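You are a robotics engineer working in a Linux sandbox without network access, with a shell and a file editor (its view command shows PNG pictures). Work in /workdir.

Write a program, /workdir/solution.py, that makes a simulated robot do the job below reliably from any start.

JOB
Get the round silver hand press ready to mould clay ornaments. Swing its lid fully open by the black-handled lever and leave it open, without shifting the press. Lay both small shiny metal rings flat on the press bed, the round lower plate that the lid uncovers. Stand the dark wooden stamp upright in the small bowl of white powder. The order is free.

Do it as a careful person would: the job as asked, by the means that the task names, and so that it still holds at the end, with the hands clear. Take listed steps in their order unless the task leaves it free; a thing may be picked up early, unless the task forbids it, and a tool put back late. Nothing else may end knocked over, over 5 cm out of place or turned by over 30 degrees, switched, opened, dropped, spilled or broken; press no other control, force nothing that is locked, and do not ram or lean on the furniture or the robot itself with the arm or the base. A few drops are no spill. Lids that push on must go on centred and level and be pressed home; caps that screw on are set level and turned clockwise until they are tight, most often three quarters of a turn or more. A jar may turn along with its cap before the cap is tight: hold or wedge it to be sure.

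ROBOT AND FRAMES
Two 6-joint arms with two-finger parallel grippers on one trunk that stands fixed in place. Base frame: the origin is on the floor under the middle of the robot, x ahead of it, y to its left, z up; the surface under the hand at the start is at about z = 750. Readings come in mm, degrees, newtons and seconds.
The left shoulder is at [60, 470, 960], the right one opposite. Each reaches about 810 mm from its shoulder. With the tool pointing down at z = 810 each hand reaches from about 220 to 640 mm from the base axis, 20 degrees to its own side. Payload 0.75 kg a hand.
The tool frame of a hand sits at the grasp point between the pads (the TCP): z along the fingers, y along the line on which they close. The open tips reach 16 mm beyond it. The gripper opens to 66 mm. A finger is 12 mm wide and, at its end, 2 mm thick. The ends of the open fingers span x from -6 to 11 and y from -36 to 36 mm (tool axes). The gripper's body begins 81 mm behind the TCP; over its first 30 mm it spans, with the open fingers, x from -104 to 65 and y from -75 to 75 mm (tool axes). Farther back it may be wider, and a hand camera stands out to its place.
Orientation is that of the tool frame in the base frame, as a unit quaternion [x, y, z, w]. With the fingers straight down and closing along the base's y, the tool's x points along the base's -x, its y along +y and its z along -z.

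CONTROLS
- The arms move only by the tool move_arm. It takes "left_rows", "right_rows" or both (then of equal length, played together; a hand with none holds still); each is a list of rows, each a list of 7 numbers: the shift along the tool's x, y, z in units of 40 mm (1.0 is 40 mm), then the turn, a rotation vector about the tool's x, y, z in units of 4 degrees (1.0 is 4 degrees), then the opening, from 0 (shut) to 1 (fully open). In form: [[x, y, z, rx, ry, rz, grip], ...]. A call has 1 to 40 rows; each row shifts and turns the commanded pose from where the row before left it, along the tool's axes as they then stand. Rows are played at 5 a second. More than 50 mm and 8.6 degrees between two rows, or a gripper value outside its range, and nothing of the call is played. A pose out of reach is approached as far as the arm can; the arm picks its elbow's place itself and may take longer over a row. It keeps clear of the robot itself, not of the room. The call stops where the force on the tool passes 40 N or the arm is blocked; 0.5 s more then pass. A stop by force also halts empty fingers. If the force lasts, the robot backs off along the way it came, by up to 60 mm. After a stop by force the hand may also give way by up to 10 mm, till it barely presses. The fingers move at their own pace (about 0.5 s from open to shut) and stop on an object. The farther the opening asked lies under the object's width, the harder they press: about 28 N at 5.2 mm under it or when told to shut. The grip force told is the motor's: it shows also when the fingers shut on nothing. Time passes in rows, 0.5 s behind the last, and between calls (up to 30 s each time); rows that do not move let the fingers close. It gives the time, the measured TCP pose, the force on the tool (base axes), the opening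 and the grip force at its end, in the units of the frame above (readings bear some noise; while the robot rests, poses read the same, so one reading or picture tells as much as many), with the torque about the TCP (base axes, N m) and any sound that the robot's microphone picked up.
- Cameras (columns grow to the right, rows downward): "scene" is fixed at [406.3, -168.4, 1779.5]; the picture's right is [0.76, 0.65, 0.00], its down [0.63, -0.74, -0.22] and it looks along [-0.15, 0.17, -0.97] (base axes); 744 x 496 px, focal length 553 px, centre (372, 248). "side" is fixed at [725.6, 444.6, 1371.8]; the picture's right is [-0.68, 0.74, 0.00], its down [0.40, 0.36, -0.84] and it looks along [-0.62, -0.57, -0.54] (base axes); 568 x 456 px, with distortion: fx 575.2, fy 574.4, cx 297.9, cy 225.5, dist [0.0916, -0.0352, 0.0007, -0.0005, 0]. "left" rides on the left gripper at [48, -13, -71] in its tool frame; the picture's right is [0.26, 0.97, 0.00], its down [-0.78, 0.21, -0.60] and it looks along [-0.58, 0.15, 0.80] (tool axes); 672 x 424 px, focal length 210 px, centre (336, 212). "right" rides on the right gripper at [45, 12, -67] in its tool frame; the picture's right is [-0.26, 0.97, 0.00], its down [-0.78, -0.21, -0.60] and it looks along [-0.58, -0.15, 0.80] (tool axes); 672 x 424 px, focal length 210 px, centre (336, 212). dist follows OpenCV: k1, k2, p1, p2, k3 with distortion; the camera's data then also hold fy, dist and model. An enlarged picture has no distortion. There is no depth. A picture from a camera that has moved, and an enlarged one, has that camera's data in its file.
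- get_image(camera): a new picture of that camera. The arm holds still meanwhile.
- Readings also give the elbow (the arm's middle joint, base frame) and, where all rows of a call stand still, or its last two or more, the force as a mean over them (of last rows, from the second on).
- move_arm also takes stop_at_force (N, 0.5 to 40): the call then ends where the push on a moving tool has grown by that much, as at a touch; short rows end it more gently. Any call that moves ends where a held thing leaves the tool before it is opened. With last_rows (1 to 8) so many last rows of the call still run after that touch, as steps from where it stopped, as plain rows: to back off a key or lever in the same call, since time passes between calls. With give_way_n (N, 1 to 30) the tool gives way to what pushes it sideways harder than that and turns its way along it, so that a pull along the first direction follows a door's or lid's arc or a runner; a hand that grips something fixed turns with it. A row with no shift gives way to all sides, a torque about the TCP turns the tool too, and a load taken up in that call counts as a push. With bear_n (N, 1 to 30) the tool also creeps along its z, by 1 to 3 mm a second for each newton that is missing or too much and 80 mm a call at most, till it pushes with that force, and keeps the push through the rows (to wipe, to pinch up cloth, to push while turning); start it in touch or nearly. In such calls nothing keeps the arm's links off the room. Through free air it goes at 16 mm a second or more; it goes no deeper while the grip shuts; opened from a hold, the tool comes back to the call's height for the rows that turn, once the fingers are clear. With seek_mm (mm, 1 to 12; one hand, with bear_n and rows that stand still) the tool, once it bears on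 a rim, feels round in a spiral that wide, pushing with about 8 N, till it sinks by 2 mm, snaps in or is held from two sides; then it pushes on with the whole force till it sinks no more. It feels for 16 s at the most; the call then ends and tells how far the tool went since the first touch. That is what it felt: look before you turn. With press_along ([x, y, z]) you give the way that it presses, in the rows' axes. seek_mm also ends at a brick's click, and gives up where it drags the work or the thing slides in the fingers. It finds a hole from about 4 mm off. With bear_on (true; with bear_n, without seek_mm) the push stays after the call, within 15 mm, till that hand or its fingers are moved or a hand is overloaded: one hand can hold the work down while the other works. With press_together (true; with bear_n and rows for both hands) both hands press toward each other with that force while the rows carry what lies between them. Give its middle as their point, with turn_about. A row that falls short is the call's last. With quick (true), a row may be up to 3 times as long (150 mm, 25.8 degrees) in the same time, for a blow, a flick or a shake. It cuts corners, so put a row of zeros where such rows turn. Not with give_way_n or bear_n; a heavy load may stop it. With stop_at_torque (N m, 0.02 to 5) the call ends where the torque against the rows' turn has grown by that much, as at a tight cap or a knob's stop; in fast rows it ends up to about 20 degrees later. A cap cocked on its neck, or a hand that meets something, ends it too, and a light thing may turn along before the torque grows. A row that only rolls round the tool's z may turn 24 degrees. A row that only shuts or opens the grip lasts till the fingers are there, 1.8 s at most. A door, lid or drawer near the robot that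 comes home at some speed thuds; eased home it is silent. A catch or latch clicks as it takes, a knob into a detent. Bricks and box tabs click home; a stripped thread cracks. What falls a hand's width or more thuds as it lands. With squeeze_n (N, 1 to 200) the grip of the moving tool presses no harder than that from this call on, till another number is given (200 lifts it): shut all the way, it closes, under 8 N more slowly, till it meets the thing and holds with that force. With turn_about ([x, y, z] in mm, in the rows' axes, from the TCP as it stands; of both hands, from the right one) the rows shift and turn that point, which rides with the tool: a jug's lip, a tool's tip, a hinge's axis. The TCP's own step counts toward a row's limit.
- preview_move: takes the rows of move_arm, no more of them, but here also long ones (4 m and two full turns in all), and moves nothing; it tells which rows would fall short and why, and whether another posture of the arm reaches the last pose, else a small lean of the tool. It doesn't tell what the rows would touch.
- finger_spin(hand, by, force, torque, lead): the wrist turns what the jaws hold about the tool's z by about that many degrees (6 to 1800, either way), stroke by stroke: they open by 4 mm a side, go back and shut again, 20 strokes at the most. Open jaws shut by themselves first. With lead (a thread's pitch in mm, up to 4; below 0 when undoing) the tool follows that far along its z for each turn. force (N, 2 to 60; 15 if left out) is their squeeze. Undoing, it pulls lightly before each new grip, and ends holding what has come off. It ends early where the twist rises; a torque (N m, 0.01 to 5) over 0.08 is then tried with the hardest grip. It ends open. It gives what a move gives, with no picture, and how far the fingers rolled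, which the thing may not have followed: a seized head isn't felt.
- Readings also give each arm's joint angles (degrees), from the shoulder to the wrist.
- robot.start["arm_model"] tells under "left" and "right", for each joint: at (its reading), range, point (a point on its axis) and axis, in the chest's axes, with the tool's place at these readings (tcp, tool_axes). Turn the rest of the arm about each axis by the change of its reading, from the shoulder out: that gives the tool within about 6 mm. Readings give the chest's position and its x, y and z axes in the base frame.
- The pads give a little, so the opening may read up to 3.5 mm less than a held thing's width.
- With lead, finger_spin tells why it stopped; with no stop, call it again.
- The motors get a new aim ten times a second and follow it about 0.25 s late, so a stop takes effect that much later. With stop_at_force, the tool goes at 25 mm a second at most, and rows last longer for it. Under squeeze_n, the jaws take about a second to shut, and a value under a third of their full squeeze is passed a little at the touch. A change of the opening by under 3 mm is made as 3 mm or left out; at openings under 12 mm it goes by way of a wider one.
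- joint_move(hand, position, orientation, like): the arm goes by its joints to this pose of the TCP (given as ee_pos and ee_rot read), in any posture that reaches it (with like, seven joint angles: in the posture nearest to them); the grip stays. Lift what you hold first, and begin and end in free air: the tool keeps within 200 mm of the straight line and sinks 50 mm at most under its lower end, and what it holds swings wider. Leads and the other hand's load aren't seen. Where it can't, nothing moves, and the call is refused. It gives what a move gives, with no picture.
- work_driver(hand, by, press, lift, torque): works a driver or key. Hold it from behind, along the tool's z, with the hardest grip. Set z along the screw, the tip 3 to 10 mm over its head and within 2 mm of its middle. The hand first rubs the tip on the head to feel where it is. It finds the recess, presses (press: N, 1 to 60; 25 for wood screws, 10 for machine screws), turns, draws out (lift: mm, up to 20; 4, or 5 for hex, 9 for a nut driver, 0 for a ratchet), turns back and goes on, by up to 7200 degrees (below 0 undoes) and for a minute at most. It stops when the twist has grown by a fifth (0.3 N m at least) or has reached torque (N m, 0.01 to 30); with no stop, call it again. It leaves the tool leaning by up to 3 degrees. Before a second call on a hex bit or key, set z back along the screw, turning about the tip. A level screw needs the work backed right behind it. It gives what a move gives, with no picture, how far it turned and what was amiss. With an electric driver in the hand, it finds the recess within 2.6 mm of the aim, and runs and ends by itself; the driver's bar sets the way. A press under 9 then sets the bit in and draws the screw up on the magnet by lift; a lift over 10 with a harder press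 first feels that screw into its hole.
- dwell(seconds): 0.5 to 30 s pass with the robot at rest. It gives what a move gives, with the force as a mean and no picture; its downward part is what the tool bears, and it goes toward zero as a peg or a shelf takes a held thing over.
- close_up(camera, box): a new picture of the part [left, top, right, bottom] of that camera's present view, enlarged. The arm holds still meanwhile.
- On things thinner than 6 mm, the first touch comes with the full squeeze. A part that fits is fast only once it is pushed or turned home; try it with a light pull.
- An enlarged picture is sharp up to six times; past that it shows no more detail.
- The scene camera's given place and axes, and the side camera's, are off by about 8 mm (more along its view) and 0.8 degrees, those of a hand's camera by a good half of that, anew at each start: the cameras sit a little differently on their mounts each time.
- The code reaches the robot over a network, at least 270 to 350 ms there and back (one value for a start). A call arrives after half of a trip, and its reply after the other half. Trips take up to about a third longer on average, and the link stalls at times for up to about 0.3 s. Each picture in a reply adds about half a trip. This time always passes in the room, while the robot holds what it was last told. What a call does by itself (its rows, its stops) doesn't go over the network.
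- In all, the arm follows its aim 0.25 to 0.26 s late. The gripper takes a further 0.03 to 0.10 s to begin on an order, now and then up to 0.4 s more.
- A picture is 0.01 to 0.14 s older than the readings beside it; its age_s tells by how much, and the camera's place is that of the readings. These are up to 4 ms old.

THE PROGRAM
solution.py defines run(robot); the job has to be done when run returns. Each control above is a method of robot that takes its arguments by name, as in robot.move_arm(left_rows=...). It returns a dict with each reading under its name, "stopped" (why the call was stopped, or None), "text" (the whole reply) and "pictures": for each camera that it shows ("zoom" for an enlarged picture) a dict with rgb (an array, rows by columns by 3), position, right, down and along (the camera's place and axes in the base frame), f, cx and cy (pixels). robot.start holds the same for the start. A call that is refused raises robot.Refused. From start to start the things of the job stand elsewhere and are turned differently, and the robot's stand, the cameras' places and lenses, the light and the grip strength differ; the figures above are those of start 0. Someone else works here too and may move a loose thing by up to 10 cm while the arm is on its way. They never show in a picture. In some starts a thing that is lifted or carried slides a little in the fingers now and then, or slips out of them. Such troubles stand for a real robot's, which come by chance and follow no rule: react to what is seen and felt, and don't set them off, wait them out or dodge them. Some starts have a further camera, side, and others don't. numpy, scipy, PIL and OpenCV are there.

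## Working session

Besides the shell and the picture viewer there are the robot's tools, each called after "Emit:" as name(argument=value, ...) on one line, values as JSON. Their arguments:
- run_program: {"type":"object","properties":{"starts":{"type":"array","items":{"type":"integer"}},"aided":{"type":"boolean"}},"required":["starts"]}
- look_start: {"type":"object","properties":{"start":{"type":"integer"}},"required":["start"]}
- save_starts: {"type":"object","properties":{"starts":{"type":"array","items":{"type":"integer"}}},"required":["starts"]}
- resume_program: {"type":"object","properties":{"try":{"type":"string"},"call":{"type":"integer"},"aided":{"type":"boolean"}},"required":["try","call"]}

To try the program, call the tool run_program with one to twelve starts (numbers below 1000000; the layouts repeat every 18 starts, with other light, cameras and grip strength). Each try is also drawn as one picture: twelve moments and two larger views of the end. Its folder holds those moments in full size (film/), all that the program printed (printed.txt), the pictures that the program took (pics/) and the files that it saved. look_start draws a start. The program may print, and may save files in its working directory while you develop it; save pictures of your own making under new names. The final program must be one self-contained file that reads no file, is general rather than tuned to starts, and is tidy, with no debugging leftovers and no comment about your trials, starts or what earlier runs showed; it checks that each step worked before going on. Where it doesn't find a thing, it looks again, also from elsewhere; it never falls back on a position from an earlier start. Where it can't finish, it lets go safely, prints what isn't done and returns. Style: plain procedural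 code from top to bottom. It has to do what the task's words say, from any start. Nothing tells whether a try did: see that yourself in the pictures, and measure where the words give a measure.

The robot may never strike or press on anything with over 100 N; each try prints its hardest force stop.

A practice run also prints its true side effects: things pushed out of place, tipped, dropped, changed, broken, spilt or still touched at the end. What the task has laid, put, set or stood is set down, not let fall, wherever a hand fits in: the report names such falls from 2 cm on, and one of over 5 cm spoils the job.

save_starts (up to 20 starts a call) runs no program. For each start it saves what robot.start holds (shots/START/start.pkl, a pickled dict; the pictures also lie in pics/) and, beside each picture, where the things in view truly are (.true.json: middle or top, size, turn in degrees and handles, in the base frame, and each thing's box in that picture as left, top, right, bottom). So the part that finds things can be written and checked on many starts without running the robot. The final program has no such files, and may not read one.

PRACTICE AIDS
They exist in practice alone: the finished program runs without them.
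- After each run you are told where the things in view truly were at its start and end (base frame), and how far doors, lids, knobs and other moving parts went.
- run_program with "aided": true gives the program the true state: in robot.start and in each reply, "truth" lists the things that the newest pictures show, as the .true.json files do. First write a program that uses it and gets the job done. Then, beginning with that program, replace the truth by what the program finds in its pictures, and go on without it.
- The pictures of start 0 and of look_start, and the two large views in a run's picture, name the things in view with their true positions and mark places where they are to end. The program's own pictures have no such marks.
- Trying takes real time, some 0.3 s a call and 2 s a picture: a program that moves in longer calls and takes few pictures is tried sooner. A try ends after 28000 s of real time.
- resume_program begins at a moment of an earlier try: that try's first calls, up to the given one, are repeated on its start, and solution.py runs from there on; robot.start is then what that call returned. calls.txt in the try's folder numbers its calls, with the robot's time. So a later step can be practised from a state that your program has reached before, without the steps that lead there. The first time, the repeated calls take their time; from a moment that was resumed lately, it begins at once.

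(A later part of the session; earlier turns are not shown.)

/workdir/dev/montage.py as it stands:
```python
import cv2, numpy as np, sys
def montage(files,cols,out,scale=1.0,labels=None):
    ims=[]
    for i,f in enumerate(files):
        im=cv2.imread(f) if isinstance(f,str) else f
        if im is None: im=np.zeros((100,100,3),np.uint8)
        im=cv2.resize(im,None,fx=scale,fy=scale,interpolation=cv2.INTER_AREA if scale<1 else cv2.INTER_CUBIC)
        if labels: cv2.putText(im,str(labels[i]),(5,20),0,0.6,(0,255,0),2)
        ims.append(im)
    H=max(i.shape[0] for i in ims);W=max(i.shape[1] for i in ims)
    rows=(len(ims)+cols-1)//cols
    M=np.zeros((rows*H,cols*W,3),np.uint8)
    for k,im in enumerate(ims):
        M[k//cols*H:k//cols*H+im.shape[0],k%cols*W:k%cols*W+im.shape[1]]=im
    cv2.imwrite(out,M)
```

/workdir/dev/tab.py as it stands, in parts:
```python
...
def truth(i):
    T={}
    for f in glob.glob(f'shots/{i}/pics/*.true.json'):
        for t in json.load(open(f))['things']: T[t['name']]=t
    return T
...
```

```bash
cd /workdir; cat > dev/base.py <<'E'
import numpy as np, cv2, pickle, time
from scipy.spatial.transform import Rotation as Rot
np.set_printoptions(precision=1,suppress=True,linewidth=200)
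def pose(r,h): return np.array(r[h+'_ee_pos'],float), Rot.from_quat(r[h+'_ee_rot']).as_matrix()
def frame(az,tilt,roll=0):
    # az: heading (deg) toward which the fingers lean; tilt from straight down; roll about tool z
    R0=np.array([[-1,0,0],[0,1,0],[0,0,-1.]])
    return Rot.from_euler('z',az,degrees=True).as_matrix()@Rot.from_euler('y',-tilt,degrees=True).as_matrix()@R0@Rot.from_euler('z',roll,degrees=True).as_matrix()
def rows_to(p0,R0,p1,R1,g,step=30,turn=7,n=None):
    rv=Rot.from_matrix(R0.T@R1).as_rotvec()
    n=n or max(1,int(np.ceil(max(np.linalg.norm(p1-p0)/step,np.degrees(np.linalg.norm(rv))/turn))))
    rows=[];R=R0
    for i in range(n):
        rows.append([*(R.T@(p1-p0)/n/40),*(np.degrees(rv)/n/4),g]); R=R@Rot.from_rotvec(rv/n).as_matrix()
    return [[float(v) for v in r] for r in rows]
def proj(c,P):
    d=np.asarray(P,float)-c['position']; z=d@c['along']
    return np.stack([c['cx']+c['f']*(d@c['right'])/z,c['cy']+c['f']*(d@c['down'])/z],-1)
E
cat dev/base.py > solution.py; cat >> solution.py <<'E'
def run(robot):
    s=robot.start
    T={t['name']:t for t in s['truth']} if isinstance(s['truth'],list) else s['truth']
    print(s['truth'])
    cmd={h:pose(s,h) for h in('left','right')}
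    def go(h,p,R,g=1,**k):
        p=np.array(p,float)
        t=time.time()
        r=robot.move_arm(**{h+'_rows':rows_to(*cmd[h],p,R,g)},**k); cmd[h]=(p,R)
        q,Q=pose(r,h)
        print(h,'cmd',p,'err',q-p,np.degrees(Rot.from_matrix(Q@R.T).as_rotvec()),'F',r[h+'_ft_force'],'J',r[h+'_joint angles'],r['stopped'],'t',r['time'],list(r['pictures']),time.time()-t)
        return r
    r=go('left',[330,400,1100],frame(-15,0))
    print(r['text'])
    r=go('left',[330,400,1100],frame(-15,0))
    r=go('left',[330,400,1100],frame(-15,0))
    r=go('right',[330,-520,1100],frame(0,0))
    r=robot.get_image(camera='scene'); print(r['text'])
    c=r['pictures']['scene']
    for n,w in (('press lid',90),('small ring form',30),('middle ring form',30),('flower clay stamp',30),('chalk powder bowl',45)):
        u,v=proj(c,T[n]['centre'])
        z=robot.close_up(camera='scene',box=[int(u-w),int(v-w),int(u+w),int(v+w)])
        print(z['text'],{a:(b if a!='rgb' else b.shape) for a,b in z['pictures']['zoom'].items()})
    c=s['pictures']['side']
    for n,w in (('press lid',110),('middle ring form',40),('flower clay stamp',40),('chalk powder bowl',45)):
        u,v=proj(c,T[n]['centre'])
        z=robot.close_up(camera='side',box=[int(u-w),int(v-w),int(u+w),int(min(455,v+w))])
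    for n in ('chalk powder bowl','flower clay stamp','middle ring form','small ring form'):
        p=np.array(T[n]['centre']); az=np.degrees(np.arctan2(p[1]+470,p[0]-60))
        r=go('right',p+[0,0,150],frame(az,15))
        r=robot.get_image(camera='right')
        r=go('right',p+[0,0,70],frame(az,15))
        r=robot.get_image(camera='right')
        r=go('right',p+[0,0,150],frame(az,15))
    p=np.array(T['press lid']['handles'][0])
    r=go('right',p+[0,0,120],frame(90,0))
    r=robot.get_image(camera='right')
    r=go('right',p+[0,0,50],frame(90,0))
    r=robot.get_image(camera='right')
    r=go('right',p+[0,-60,40],frame(90,30))
    r=robot.get_image(camera='right')
    z=robot.close_up(camera='right',box=[168,50,504,262])
    print(z['text'],{a:(b if a!='rgb' else b.shape) for a,b in z['pictures']['zoom'].items()})
    z=robot.close_up(camera='side',box=[100,150,400,450])
    r=go('right',p+[0,-60,140],frame(90,30),0)
    r=robot.get_image(camera='right')
    print(robot.preview_move(right_rows=[[0,0,5,0,0,0,1],[-5,0,0,0,0,0,1]]))
E
```

```text
(no output)
```

Emit:
run_program(starts=[0], aided=true)

```text
start 0: the program ran to its end; ended at 50 s after 45 calls; force stops 0; side effects: none; picture: runs/002_start0/film.png
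truly, at the start (base frame, mm): press lid middle [410.0, 28.0, 786.0], turned to -0.0 degrees (shut 0.0, open 105.0); small ring form middle [256.0, 101.0, 762.0], turned -167.0 degrees; press bed top [410.0, 40.0, 771.0], turned 0.0 degrees; middle ring form middle [254.0, -59.0, 762.0], turned -120.0 degrees; flower clay stamp middle [233.0, -192.0, 773.0], turned 11.0 degrees; chalk bowl top [317.0, -297.0, 754.0], turned 106.0 degrees; hand press middle [410.0, 12.0, 771.0], turned 0.0 degrees; chalk powder bowl middle [317.0, -297.0, 768.0], turned 106.0 degrees
truly, at the end (base frame, mm): press lid middle [410.0, 28.0, 786.0], turned to -0.0 degrees (shut 0.0, open 105.0); small ring form middle [256.0, 101.0, 762.0], turned -167.0 degrees; press bed top [410.0, 40.0, 771.0], turned 0.0 degrees; middle ring form middle [254.0, -59.0, 762.0], turned -120.0 degrees; flower clay stamp middle [233.0, -192.0, 773.0], turned 11.0 degrees; chalk bowl top [317.0, -297.0, 754.0], turned 106.0 degrees; chalk powder bowl middle [317.0, -297.0, 768.0], turned 106.0 degrees; hand press middle [410.0, 12.0, 771.0], turned 0.0 degrees; newspaper sheet middle [625.0, -195.0, 750.0], its own corners [[482.0, -42.0, 750.0], [499.0, -362.0, 751.0], [768.0, -348.0, 750.0], [751.0, -28.0, 751.0]], 100% lying open; wheel head middle [630.0, -475.0, 815.0], turned to 0.0 degrees (shut 0.0, open 360.0); small steel bowl middle [618.0, 448.0, 768.0], turned -90.0 degrees
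truly, parts that move: press lid turns from 0 (shut) to 105 (open) degrees: -0 at the start, -0 to -0 on the way, -0 at the end; wheel head turns from 0 (shut) to 360 (open) degrees: 0 at the start, 0 to 0 on the way, 0 at the end; right table drawer slides from 0 (shut) to 320 (open) mm: 0 at the start, 0 to 0 on the way, 0 at the end; left table drawer slides from 0 (shut) to 320 (open) mm: 0 at the start, 0 to 0 on the way, 0 at the end; socket switch turns from -8 (shut) to 8 (open) degrees: 8 at the start, 8 to 8 on the way, 8 at the end
md [ 410. -165.  850.] err [ -3.2   1.6 -12.3] [-0.8  1.3  0.9] F [13.5, 7.6, -5.0] J [30.7, 25.1, 0.0, 105.4, 39.9, 42.4, -88.2] None t 45.4 [] 1.805511236190796
2.00 times; it has an f, cx and cy of its own {'position': array([ 396.1, -236.1,  874. ]), 'right': array([-1. ,  0.2,  0.2]), 'down': array([0.2, 0.4, 0.9]), 'along': array([ 0.1,  0.9, -0.4]), 'f': 420.5, 'cx': 336.0, 'cy': 324.0, 'age_s': 0.043, 'rgb': (424, 672, 3)}
right cmd [ 410. -165.  950.] err [ -3.9  -2.4 -14.2] [-0.3  1.7  0.2] F [0.7, 1.1, -9.4] J [30.1, 14.7, 0.0, 100.1, 32.4, 55.4, -76.2] None t 48.6 [] 1.703861951828003
{'stopped': None, 'text': 'every row is in reach', 'every row is in reach': '', 'truth': [{'name': 'press lid', 'centre': [410.0, 28.0, 786.0], 'handles': [[410.0, -105.0, 810.0]], 'moves': 'turns', 'axis': [-1.0, 0.0, 0.0], 'pivot': [410.0, 135.0, 784.0], 'now': -0.0, 'shut_open': [0.0, 105.0]}, {'name': 'small ring form', 'centre': [256.0, 101.0, 762.0], 'size': [42.0, 42.0, 25.0], 'yaw': -167.0, 'tilt': 0, 'foot_top_z': [750.0, 775.0]}, {'name': 'press bed', 'top': [410.0, 40.0, 771.0], 'size': [110.0, 110.0], 'yaw': 0.0}, {'name': 'middle ring form', 'centre': [254.0, -59.0, 762.0], 'size': [56.0, 56.0, 25.0], 'yaw': -120.0, 'tilt': 0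, 'foot_top_z': [750.0, 775.0]}, {'name': 'flower clay stamp', 'centre': [233.0, -192.0, 773.0], 'size': [34.0, 34.0, 47.0], 'yaw': 11.0, 'tilt': 0, 'foot_top_z': [750.0, 797.0]}, {'name': 'chalk bowl', 'top': [317.0, -297.0, 754.0], 'size': [65.0, 65.0], 'yaw': 106.0}, {'name': 'chalk powder bowl', 'centre': [317.0, -297.0, 768.0], 'size': [108.0, 105.0, 37.0], 'yaw': 106.0, 'tilt': 0, 'foot_top_z': [750.0, 787.0]}, {'name': 'hand press', 'centre': [410.0, 12.0, 771.0], 'size': [164.0, 264.0, 42.0], 'yaw': 0.0, 'tilt': 0, 'foot_top_z': [750.0, 792.0]}, {'name': 'newspaper sheet', 'centre': [625.0, -195.0, 750.0], 'corners': [[768.0, -348.0, 750.0], [751.0, -28.0, 751.0], [482.0, -42.0, 750.0], [499.0, -362.0, 751.0]], 'top_z': 752.0, 'own_corners': [[482.0, -42.0, 750.0], [499.0, -362.0, 751.0], [768.0, -348.0, 750.0], [751.0, -28.0, 751.0]], 'lies_open': 1.0}, {'name': 'wheel head', 'centre': [630.0, -475.0, 815.0], 'handles': [[530.0, -475.0, 815.0]], 'moves': 'turns', 'axis': [0.0, 0.0, 1.0], 'pivot': [630.0, -475.0, 809.0], 'now': 0.0, 'shut_open': [0.0, 360.0]}, {'name': 'small steel bowl', 'centre': [618.0, 448.0, 768.0], 'size': [108.0, 105.0, 37.0], 'yaw': -90.0, 'tilt': 0, 'foot_top_z': [750.0, 787.0]}], 'pictures': {}}
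```

```bash
cd /workdir/runs/002_start0; ls . pics film; cut -c1-400 printed.txt | head -90; cat calls.txt | cut -c1-200 | head -20
```

```text
.:
calls.txt
film
film.png
pics
printed.txt
solution.py

film:
00_0s.png
01_5s.png
02_9s.png
03_9s.png
04_17s.png
05_23s.png
06_28s.png
07_34s.png
08_41s.png
09_41s.png
10_46s.png
11_50s.png

pics:
000_left.json
000_left.png
000_right.json
000_right.png
000_scene.json
000_scene.png
000_side.json
000_side.png
006_scene.json
006_scene.png
007_zoom.json
007_zoom.png
008_zoom.json
008_zoom.png
009_zoom.json
009_zoom.png
010_zoom.json
010_zoom.png
011_zoom.json
011_zoom.png
012_zoom.json
012_zoom.png
013_zoom.json
013_zoom.png
014_zoom.json
014_zoom.png
015_zoom.json
015_zoom.png
018_right.json
018_right.png
020_right.json
020_right.png
024_right.json
024_right.png
026_right.json
026_right.png
030_right.json
030_right.png
032_right.json
032_right.png
036_right.json
036_right.png
038_right.json
038_right.png
042_right.json
042_right.png
044_right.json
044_right.png
046_right.json
046_right.png
047_zoom.json
047_zoom.png
049_zoom.json
049_zoom.png
051_right.json
051_right.png
[{'name': 'press lid', 'centre': [410.0, 28.0, 786.0], 'handles': [[410.0, -105.0, 810.0]], 'moves': 'turns', 'axis': [-1.0, 0.0, 0.0], 'pivot': [410.0, 135.0, 784.0], 'now': -0.0, 'shut_open': [0.0, 105.0]}, {'name': 'small ring form', 'centre': [256.0, 101.0, 762.0], 'size': [42.0, 42.0, 25.0], 'yaw': -167.0, 'tilt': 0, 'foot_top_z': [750.0, 775.0]}, {'name': 'press bed', 'top': [410.0, 40.0, 77
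left cmd [ 330.  400. 1100.] err [ 0.5  1.1 -5. ] [-0.5  1.1  0.2] F [13.4, -4.5, 8.2] J [13.8, -14.3, 0.0, 98.7, 0.8, 96.5, -1.0] None t 3.2 [] 2.891899824142456
time: 3.2
left_ee_pos: [330.5, 401.1, 1095.0]
left_ee_rot: [0.129, 0.992, -0.006, -0.009]
left_ft_force: [13.4, -4.5, 8.2]
left_ft_torque: [0.18, 0.37, 0.06]
left_opening: 66.0
left_gripper_force: 0.2
left_joint angles: [13.8, -14.3, 0.0, 98.7, 0.8, 96.5, -1.0]
left_elbow: [43.9, 473.9, 1265.0]
right_ee_pos: [264.0, -120.5, 1127.7]
right_ee_rot: [0.0, 1.0, -0.004, -0.002]
right_ft_force: [-1.8, -3.1, -3.7]
right_ft_torque: [-0.02, -0.06, 0.0]
right_opening: 66.0
right_gripper_force: 0.0
right_joint angles: [59.8, 11.6, 0.0, 61.8, 0.0, 107.1, 59.8]
right_elbow: [120.0, -367.0, 1242.0]
left joints allow a turn about the tool's z of: [170.0, -170.0]
chest position: [-0.1, -0.0, 959.9]
chest axes: [[1.0, 0.0, 0.0], [0.0, 1.0, 0.0], [0.0, 0.0, 1.0]]
left cmd [ 330.  400. 1100.] err [ 0.7  1.3 -4.8] [-0.6  0.9  0.1] F [12.9, -4.2, 6.7] J [13.7, -14.3, 0.0, 98.7, 0.8, 96.4, -1.3] None t 4.2 [] 0.8564012050628662
left cmd [ 330.  400. 1100.] err [ 0.7  1.3 -4.8] [-0.6  0.9  0.1] F [11.8, -3.8, 8.0] J [13.7, -14.3, 0.0, 98.7, 0.8, 96.4, -1.3] None t 5.3 [] 0.8828423023223877
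right cmd [ 330. -520. 1100.] err [-4.   0.7 -3.3] [0.9 0.2 0.3] F [-9.0, 2.4, -5.7] J [-11.1, -16.2, 0.0, 100.1, 0.8, 96.5, -11.3] None t 8.9 [] 3.464306116104126
taken
2.76 times; it has an f, cx and cy of its own {'position': array([ 406.3, -168.4, 1779.5]), 'right': array([0.8, 0.6, 0. ]), 'down': array([ 0.6, -0.7, -0.2]), 'along': array([-0.1,  0.2, -1. ]), 'f': 1522.6, 'cx': 176.4, 'cy': 129.5, 'age_s': 0.045, 'rgb': (496, 744, 3)}
8.27 times; it has an f, cx and cy of its own {'position': array([ 406.3, -168.4, 1779.5]), 'right': array([0.8, 0.6, 0. ]), 'down': array([ 0.6, -0.7, -0.2]), 'along': array([-0.1,  0.2, -1. ]), 'f': 4567.9, 'cx': 115.7, 'cy': 537.3, 'age_s': 0.047, 'rgb': (496, 744, 3)}
8.27 times; it has an f, cx and cy of its own {'position': array([ 406.3, -168.4, 1779.5]), 'right': array([0.8, 0.6, 0. ]), 'down': array([ 0.6, -0.7, -0.2]), 'along': array([-0.1,  0.2, -1. ]), 'f': 4567.9, 'cx': 578.7, 'cy': 24.8, 'age_s': 0.046, 'rgb': (496, 744, 3)}
8.27 times; it has an f, cx and cy of its own {'position': array([ 406.3, -168.4, 1779.5]), 'right': array([0.8, 0.6, 0. ]), 'down': array([ 0.6, -0.7, -0.2]), 'along': array([-0.1,  0.2, -1. ]), 'f': 4567.9, 'cx': 1049.9, 'cy': -363.7, 'age_s': 0.025, 'rgb': (496, 744, 3)}
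5.51 times; it has an f, cx and cy of its own {'position': array([ 406.3, -168.4, 1779.5]), 'right': array([0.8, 0.6, 0. ]), 'down': array([ 0.6, -0.7, -0.2]), 'along': array([-0.1,  0.2, -1. ]), 'f': 3045.3, 'cx': 846.0, 'cy': -578.7, 'age_s': 0.027, 'rgb': (496, 744, 3)}
right cmd [ 317. -297.  918.] err [-0.2 -1.5  5.1] [ 0.8 -0.3 -0.1] F [0.6, -0.8, 7.6] J [33.3, -12.1, 0.0, 132.2, 1.0, 44.2, -1.2] None t 16.8 [] 2.6267592906951904
right cmd [ 317. -297.  838.] err [1.1 0.5 7.7] [ 0.8 -0.5  0.4] F [0.7, 1.6, 7.3] J [33.5, -0.8, 0.0, 138.8, 1.3, 26.1, -1.9] None t 18.8 [] 1.443976640701294
right cmd [ 317. -297.  918.] err [-4.4  0.7 -7.8] [-0.1  1.   0.2] F [1.8, -1.1, -9.8] J [34.2, -10.3, 0.0, 132.9, 0.6, 43.3, -0.2] None t 20.8 [] 1.4731004238128662
right cmd [ 233. -192.  923.] err [ 2.2 -3.7  1.5] [ 0.3 -0.3 -0.4] F [-5.7, -9.1, -2.6] J [57.5, -9.1, 0.0, 128.8, -0.1, 44.8, -0.3] None t 22.6 [] 1.6544184684753418
right cmd [ 233. -192.  843.] err [1.8 2.7 4.5] [ 0.5 -0.6  0.1] F [1.6, 1.1, 7.9] J [58.2, 2.0, 0.0, 134.6, -0.5, 27.6, 0.5] None t 24.6 [] 1.4962987899780273
right cmd [ 233. -192.  923.] err [-2.2 -0.8 -9.1] [-1.   0.3  0.1] F [1.2, 0.8, -10.0] J [58.6, -7.0, 0.0, 128.7, -0.6, 44.5, 0.7] None t 26.6 [] 1.3820958137512207
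right cmd [254. -59. 912.] err [ 2.1 -3.6  3. ] [ 0.1 -0.6 -0.1] F [-5.4, -13.2, -2.1] J [64.5, 13.7, 0.0, 102.0, -0.5, 49.0, 0.0] None t 28.5 [] 1.660768985748291
right cmd [254. -59. 832.] err [3.  1.5 7.7] [ 0.4 -0.6  0.2] F [1.8, 2.6, 5.5] J [64.6, 21.8, 0.0, 106.1, -0.5, 36.5, 0.0] None t 30.4 [] 1.3546063899993896
right cmd [254. -59. 912.] err [ -0.1  -5.3 -16.1] [-1.8  0.3  0. ] F [1.6, 0.9, -9.4] J [64.6, 15.9, 0.0, 102.3, -0.6, 48.5, 0.1] None t 32.4 [] 1.422163486480713
right cmd [256. 101. 912.] err [-0.6 -2.8  1.1] [ 0.1 -0.2 -0.1] F [-7.9, -23.5, -3.4] J [71.1, 43.7, 0.0, 52.0, -0.2, 69.3, 0.1] None t 34.5 [] 1.8334524631500244
right cmd [256. 101. 832.] err [-0.5  0.5  6.8] [ 0.2 -0.5  0.1] F [1.0, 3.1, 6.3] J [71.3, 48.2, 0.0, 58.2, -0.5, 58.3, 0.2] None t 36.5 [] 1.340066909790039
right cmd [256. 101. 912.] err [ -1.3  -2.3 -27.8] [-2.4  0.3  0. ] F [0.7, 0.9, -8.2] J [71.3, 47.1, 0.0, 50.8, -0.5, 69.5, 0.2] None t 38.5 [] 1.4376180171966553
right cmd [ 410. -105.  930.] err [ -4.1   3.3 -15.1] [-0.9  1.2 -0.2] F [11.7, 12.8, -4.5] J [46.7, 33.9, 0.0, 67.8, 0.2, 79.8, -43.2] None t 41.1 [] 2.167556047439575
right cmd [ 410. -105.  860.] err [-0.4  3.4  6.3] [ 0.5 -0.5  0. ] F [2.2, 2.5, 5.8] J [46.5, 35.7, 0.0, 74.3, 0.0, 69.3, -43.5] None t 43.1 [] 1.4233753681182861
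right cmd [ 410. -165.  850.] err [ -3.2   1.6 -12.3] [-0.8  1.3  0.9] F [13.5, 7.6, -5.0] J [30.7, 25.1, 0.0, 105.4, 39.9, 42.4, -88.2] None t 45.4 [] 1.805511236190796
2.00 times; it has an f, cx and cy of its own {'position': array([ 396.1, -236.1,  874. ]), 'right': array([-1. ,  0.2,  0.2]), 'down': array([0.2, 0.4, 0.9]), 'along': array([ 0.1,  0.9, -0.4]), 'f': 420.5, 'cx': 336.0, 'cy': 324.0, 'age_s': 0.043, 'rgb': (424, 672, 3)}
right cmd [ 410. -165.  950.] err [ -3.9  -2.4 -14.2] [-0.3  1.7  0.2] F [0.7, 1.1, -9.4] J [30.1, 14.7, 0.0, 100.1, 32.4, 55.4, -76.2] None t 48.6 [] 1.703861951828003
{'stopped': None, 'text': 'every row is in reach', 'every row is in reach': '', 'truth': [{'name': 'press lid', 'centre': [410.0, 28.0, 786.0], 'handles': [[410.0, -105.0, 810.0]], 'moves': 'turns', 'axis': [-1.0, 0.0, 0.0], 'pivot': [410.0, 135.0, 784.0], 'now': -0.0, 'shut_open': [0.0, 105.0]}, {'name': 'small ring form', 'centre': [256.0, 101.0, 762.0], 'size': [42.0, 42.0, 25.0], 'yaw': -167.0
1 3.2 s move_arm
2 4.2 s move_arm
3 5.3 s move_arm
4 8.9 s move_arm
5 9.2 s get_image
6 9.7 s close_up
7 10.2 s close_up
8 10.7 s close_up
9 11.3 s close_up
10 11.8 s close_up
11 12.3 s close_up
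12 12.8 s close_up
13 13.4 s close_up
14 13.8 s close_up
15 16.8 s move_arm
16 17.2 s get_image
17 18.8 s move_arm
18 19.1 s get_image
19 20.8 s move_arm
20 22.6 s move_arm
```

View /workdir/runs/002_start0/film.png

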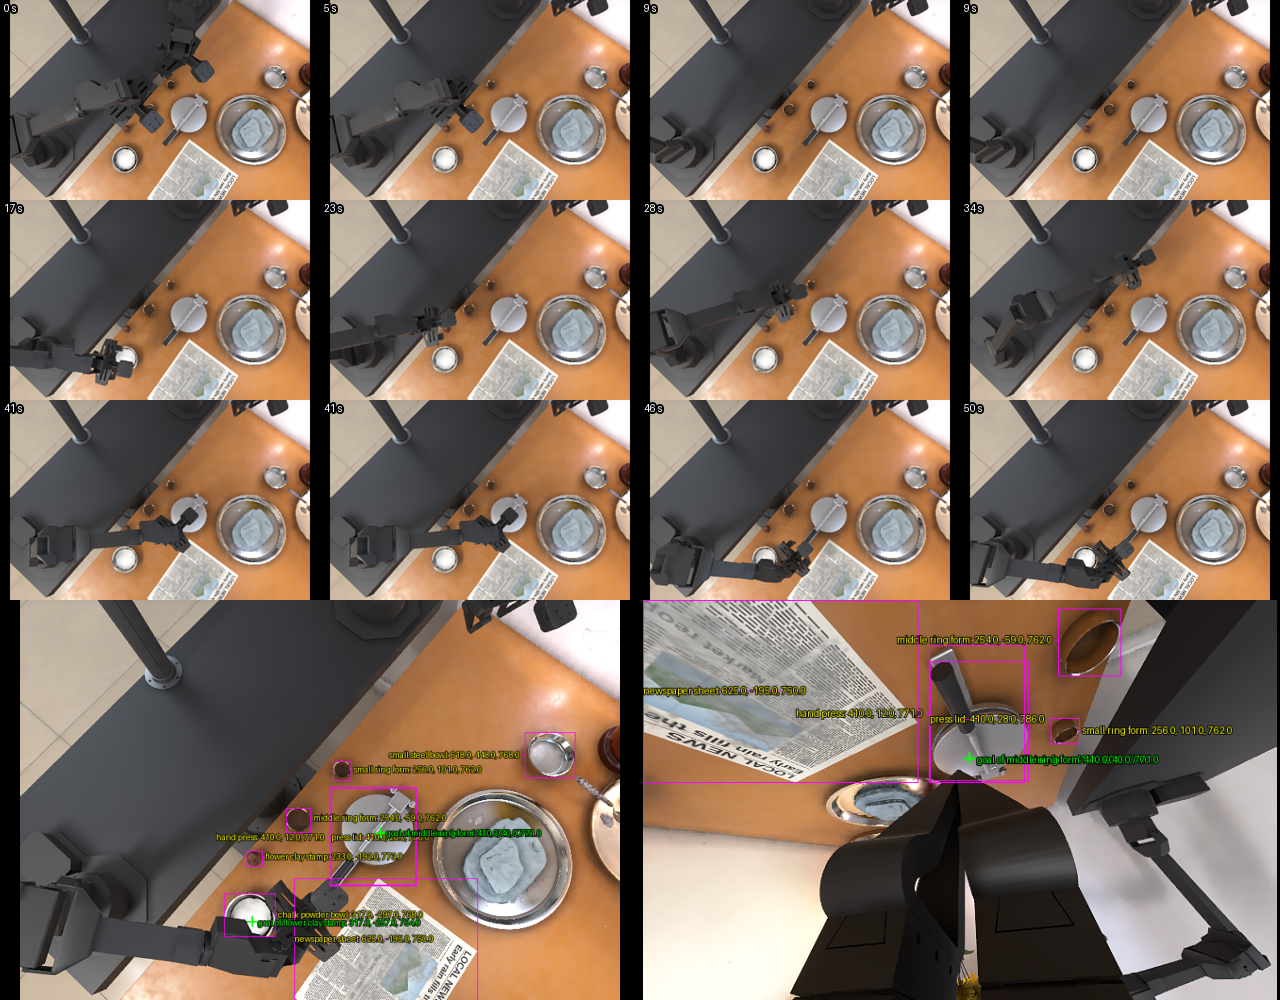

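```bash
cd /workdir; python3 -c "
import sys; sys.path.insert(0,'dev')
from montage import *
d='runs/002_start0/pics/'
montage([d+'%03d_zoom.png'%i for i in (7,8,9,10,11,12,13,14,15)],3,'dev/m1.png',0.9)
montage([d+'%03d_right.png'%i for i in (18,20,24,26,30,32,36,38,42,44,46,51)],3,'dev/m2.png',1)
"
```

```text
(no output)
```

View /workdir/dev/m1.png

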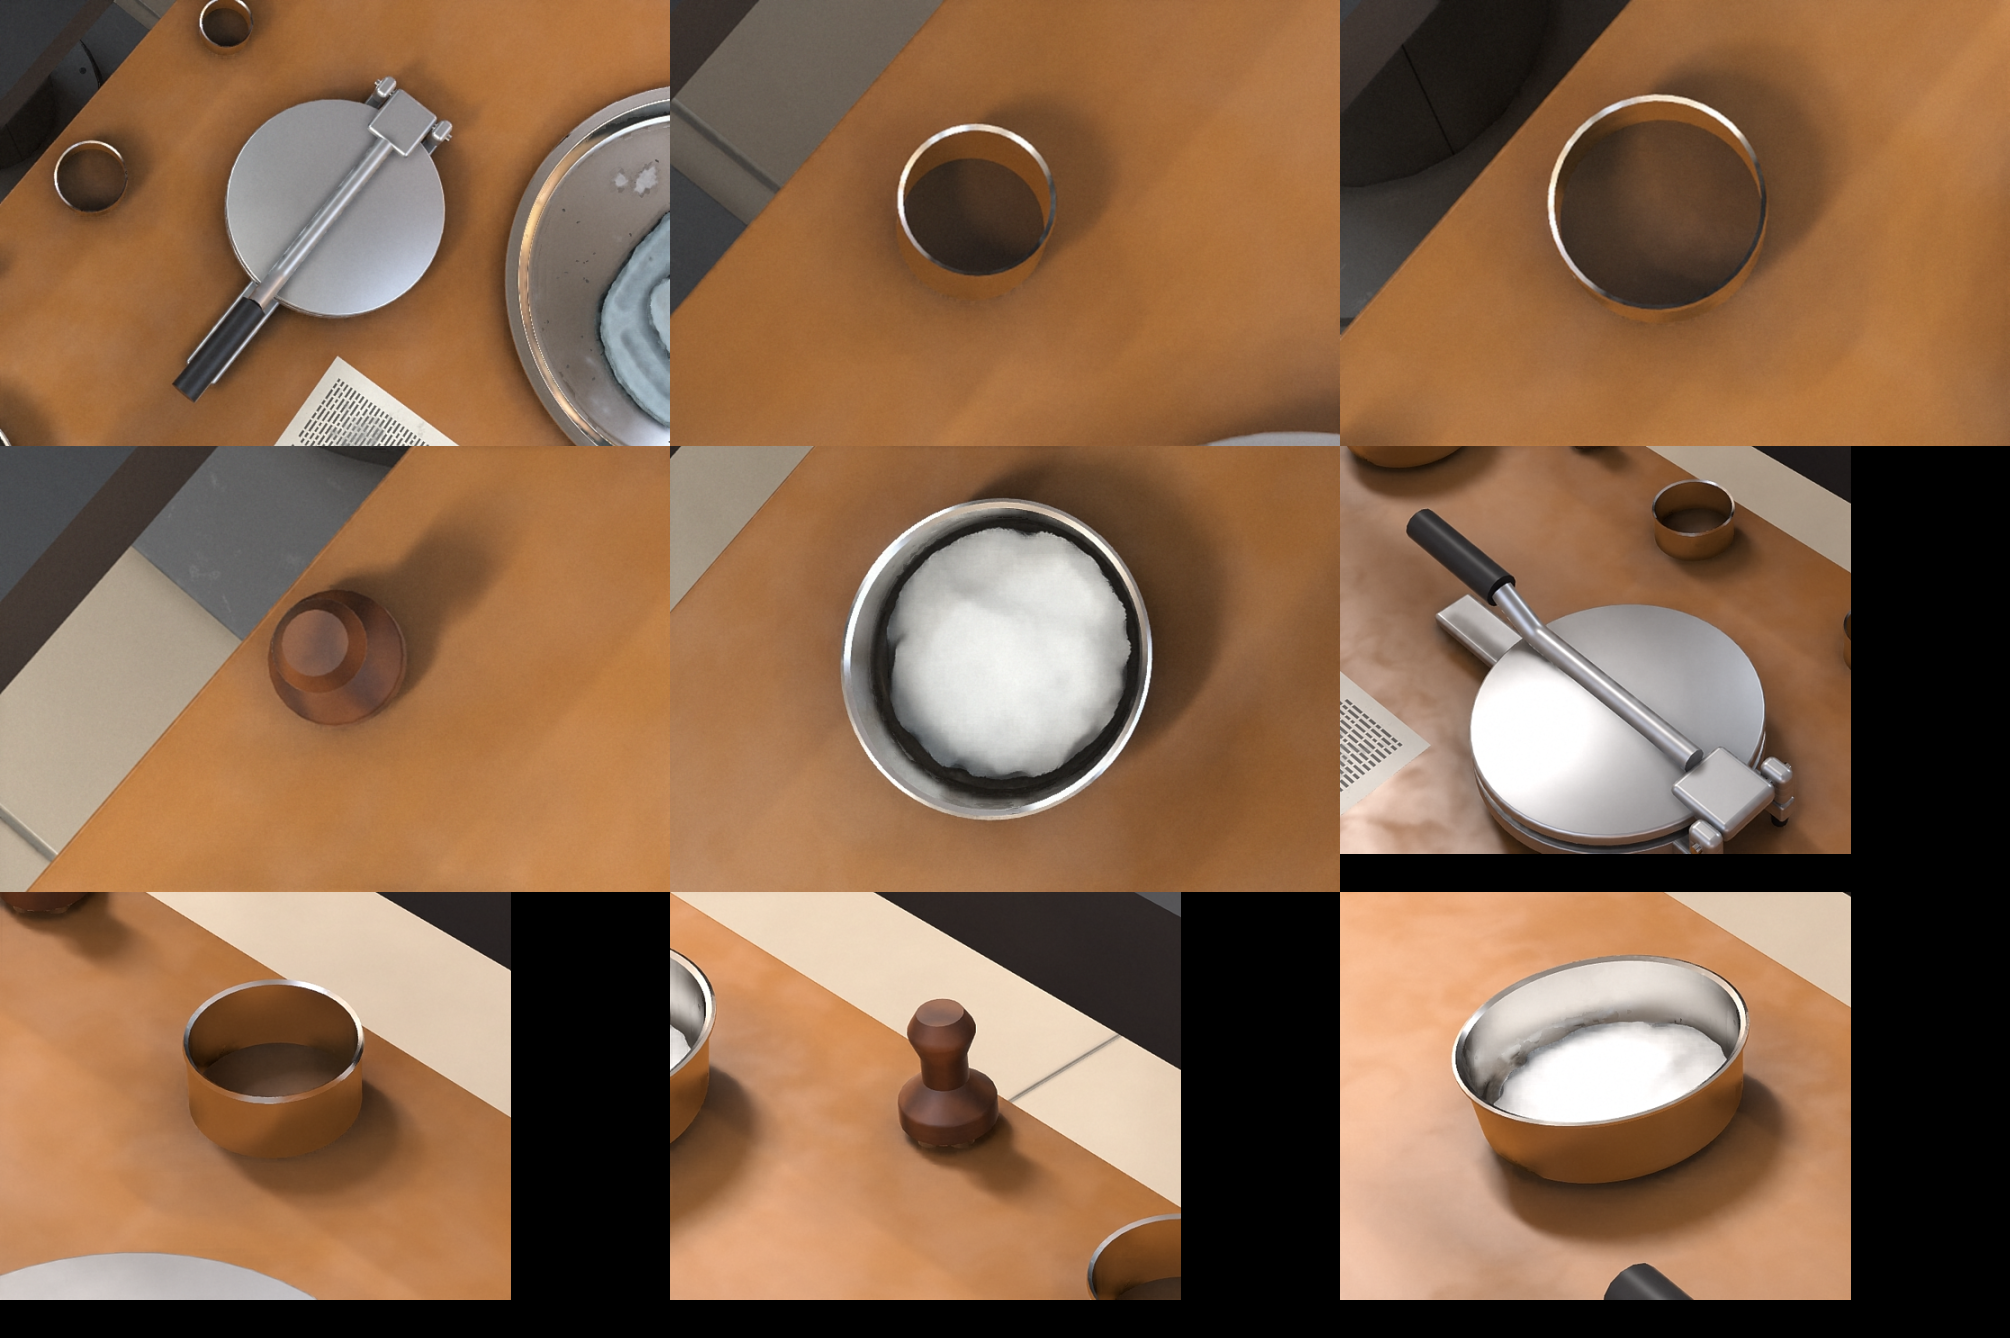

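View /workdir/dev/m2.png

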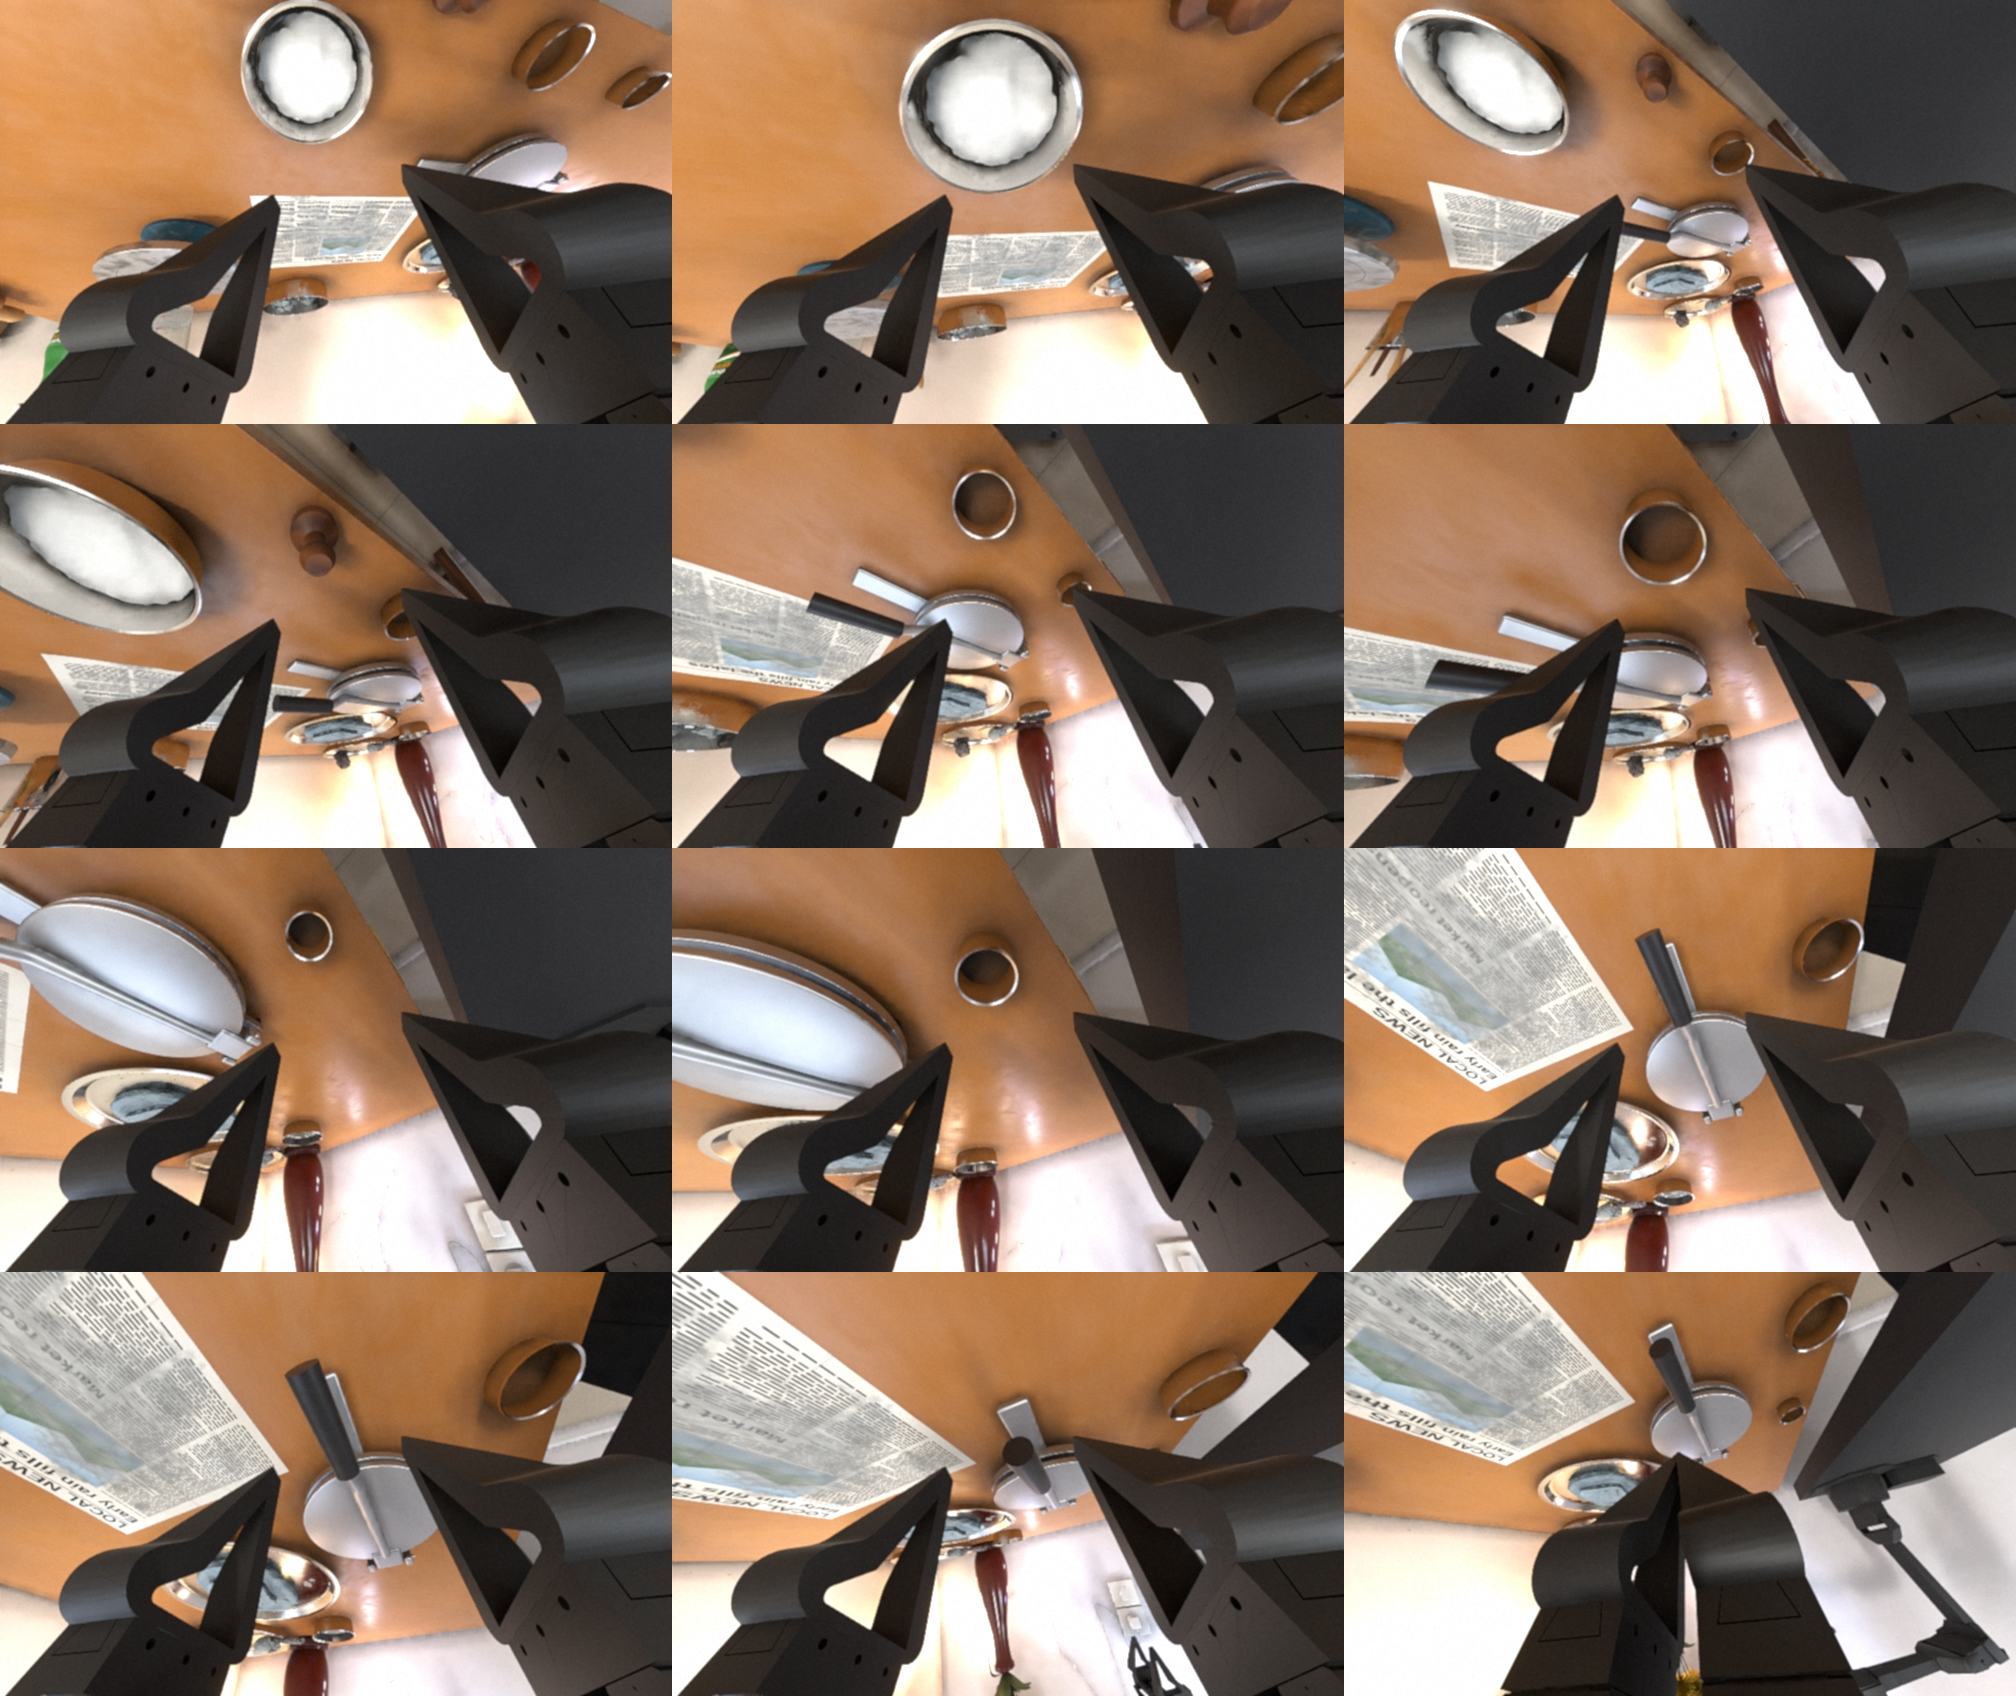

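```bash
cd /workdir; cat > dev/ov.py <<'E'
import sys,json; sys.path.insert(0,'dev')
from base import *; from montage import *; from tab import truth
def load(f):
    c=json.load(open(f+'.json'))
    for k in('position','right','down','along'): c[k]=np.array(c[k])
    c['rgb']=cv2.imread(f+'.png')[:,:,::-1].copy(); return c
def circ(c,r,n=48):
    a=np.linspace(0,2*np.pi,n); return np.array(c)+r*np.stack([np.cos(a),np.sin(a),0*a],1)
def draw(im,c,P,col=(0,255,0)):
    P=np.array(P,float)
    if ((P-c['position'])@c['along']).min()<5: return
    cv2.polylines(im,[np.round((proj(c,P)-.5)*16).astype(np.int32)],False,col,1,cv2.LINE_AA,4)
def overlay(c,T):
    im=c['rgb'][:,:,::-1].copy()
    for n,r,z in(('small ring form',21,775),('middle ring form',28,775),('flower clay stamp',17,760),('flower clay stamp',7,797),('chalk powder bowl',53,787)):
        draw(im,c,circ([*T[n]['centre'][:2],z],r))
    b=T['press bed']['top']; draw(im,c,circ([b[0],b[1],789],80))
    h=np.array(T['press lid']['handles'][0]); draw(im,c,[h-[0,37,-5],h+[0,37,-5]])
    return im
if __name__=='__main__':
    T=truth(0); d='runs/002_start0/pics/'
    montage([overlay(load(d+'%03d_right'%i),T) for i in (18,20,24,26,30,32,36,38,42,44,46,51)],3,'dev/m2.png',1)
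E
python3 dev/ov.py
```

```text
(no output)
```

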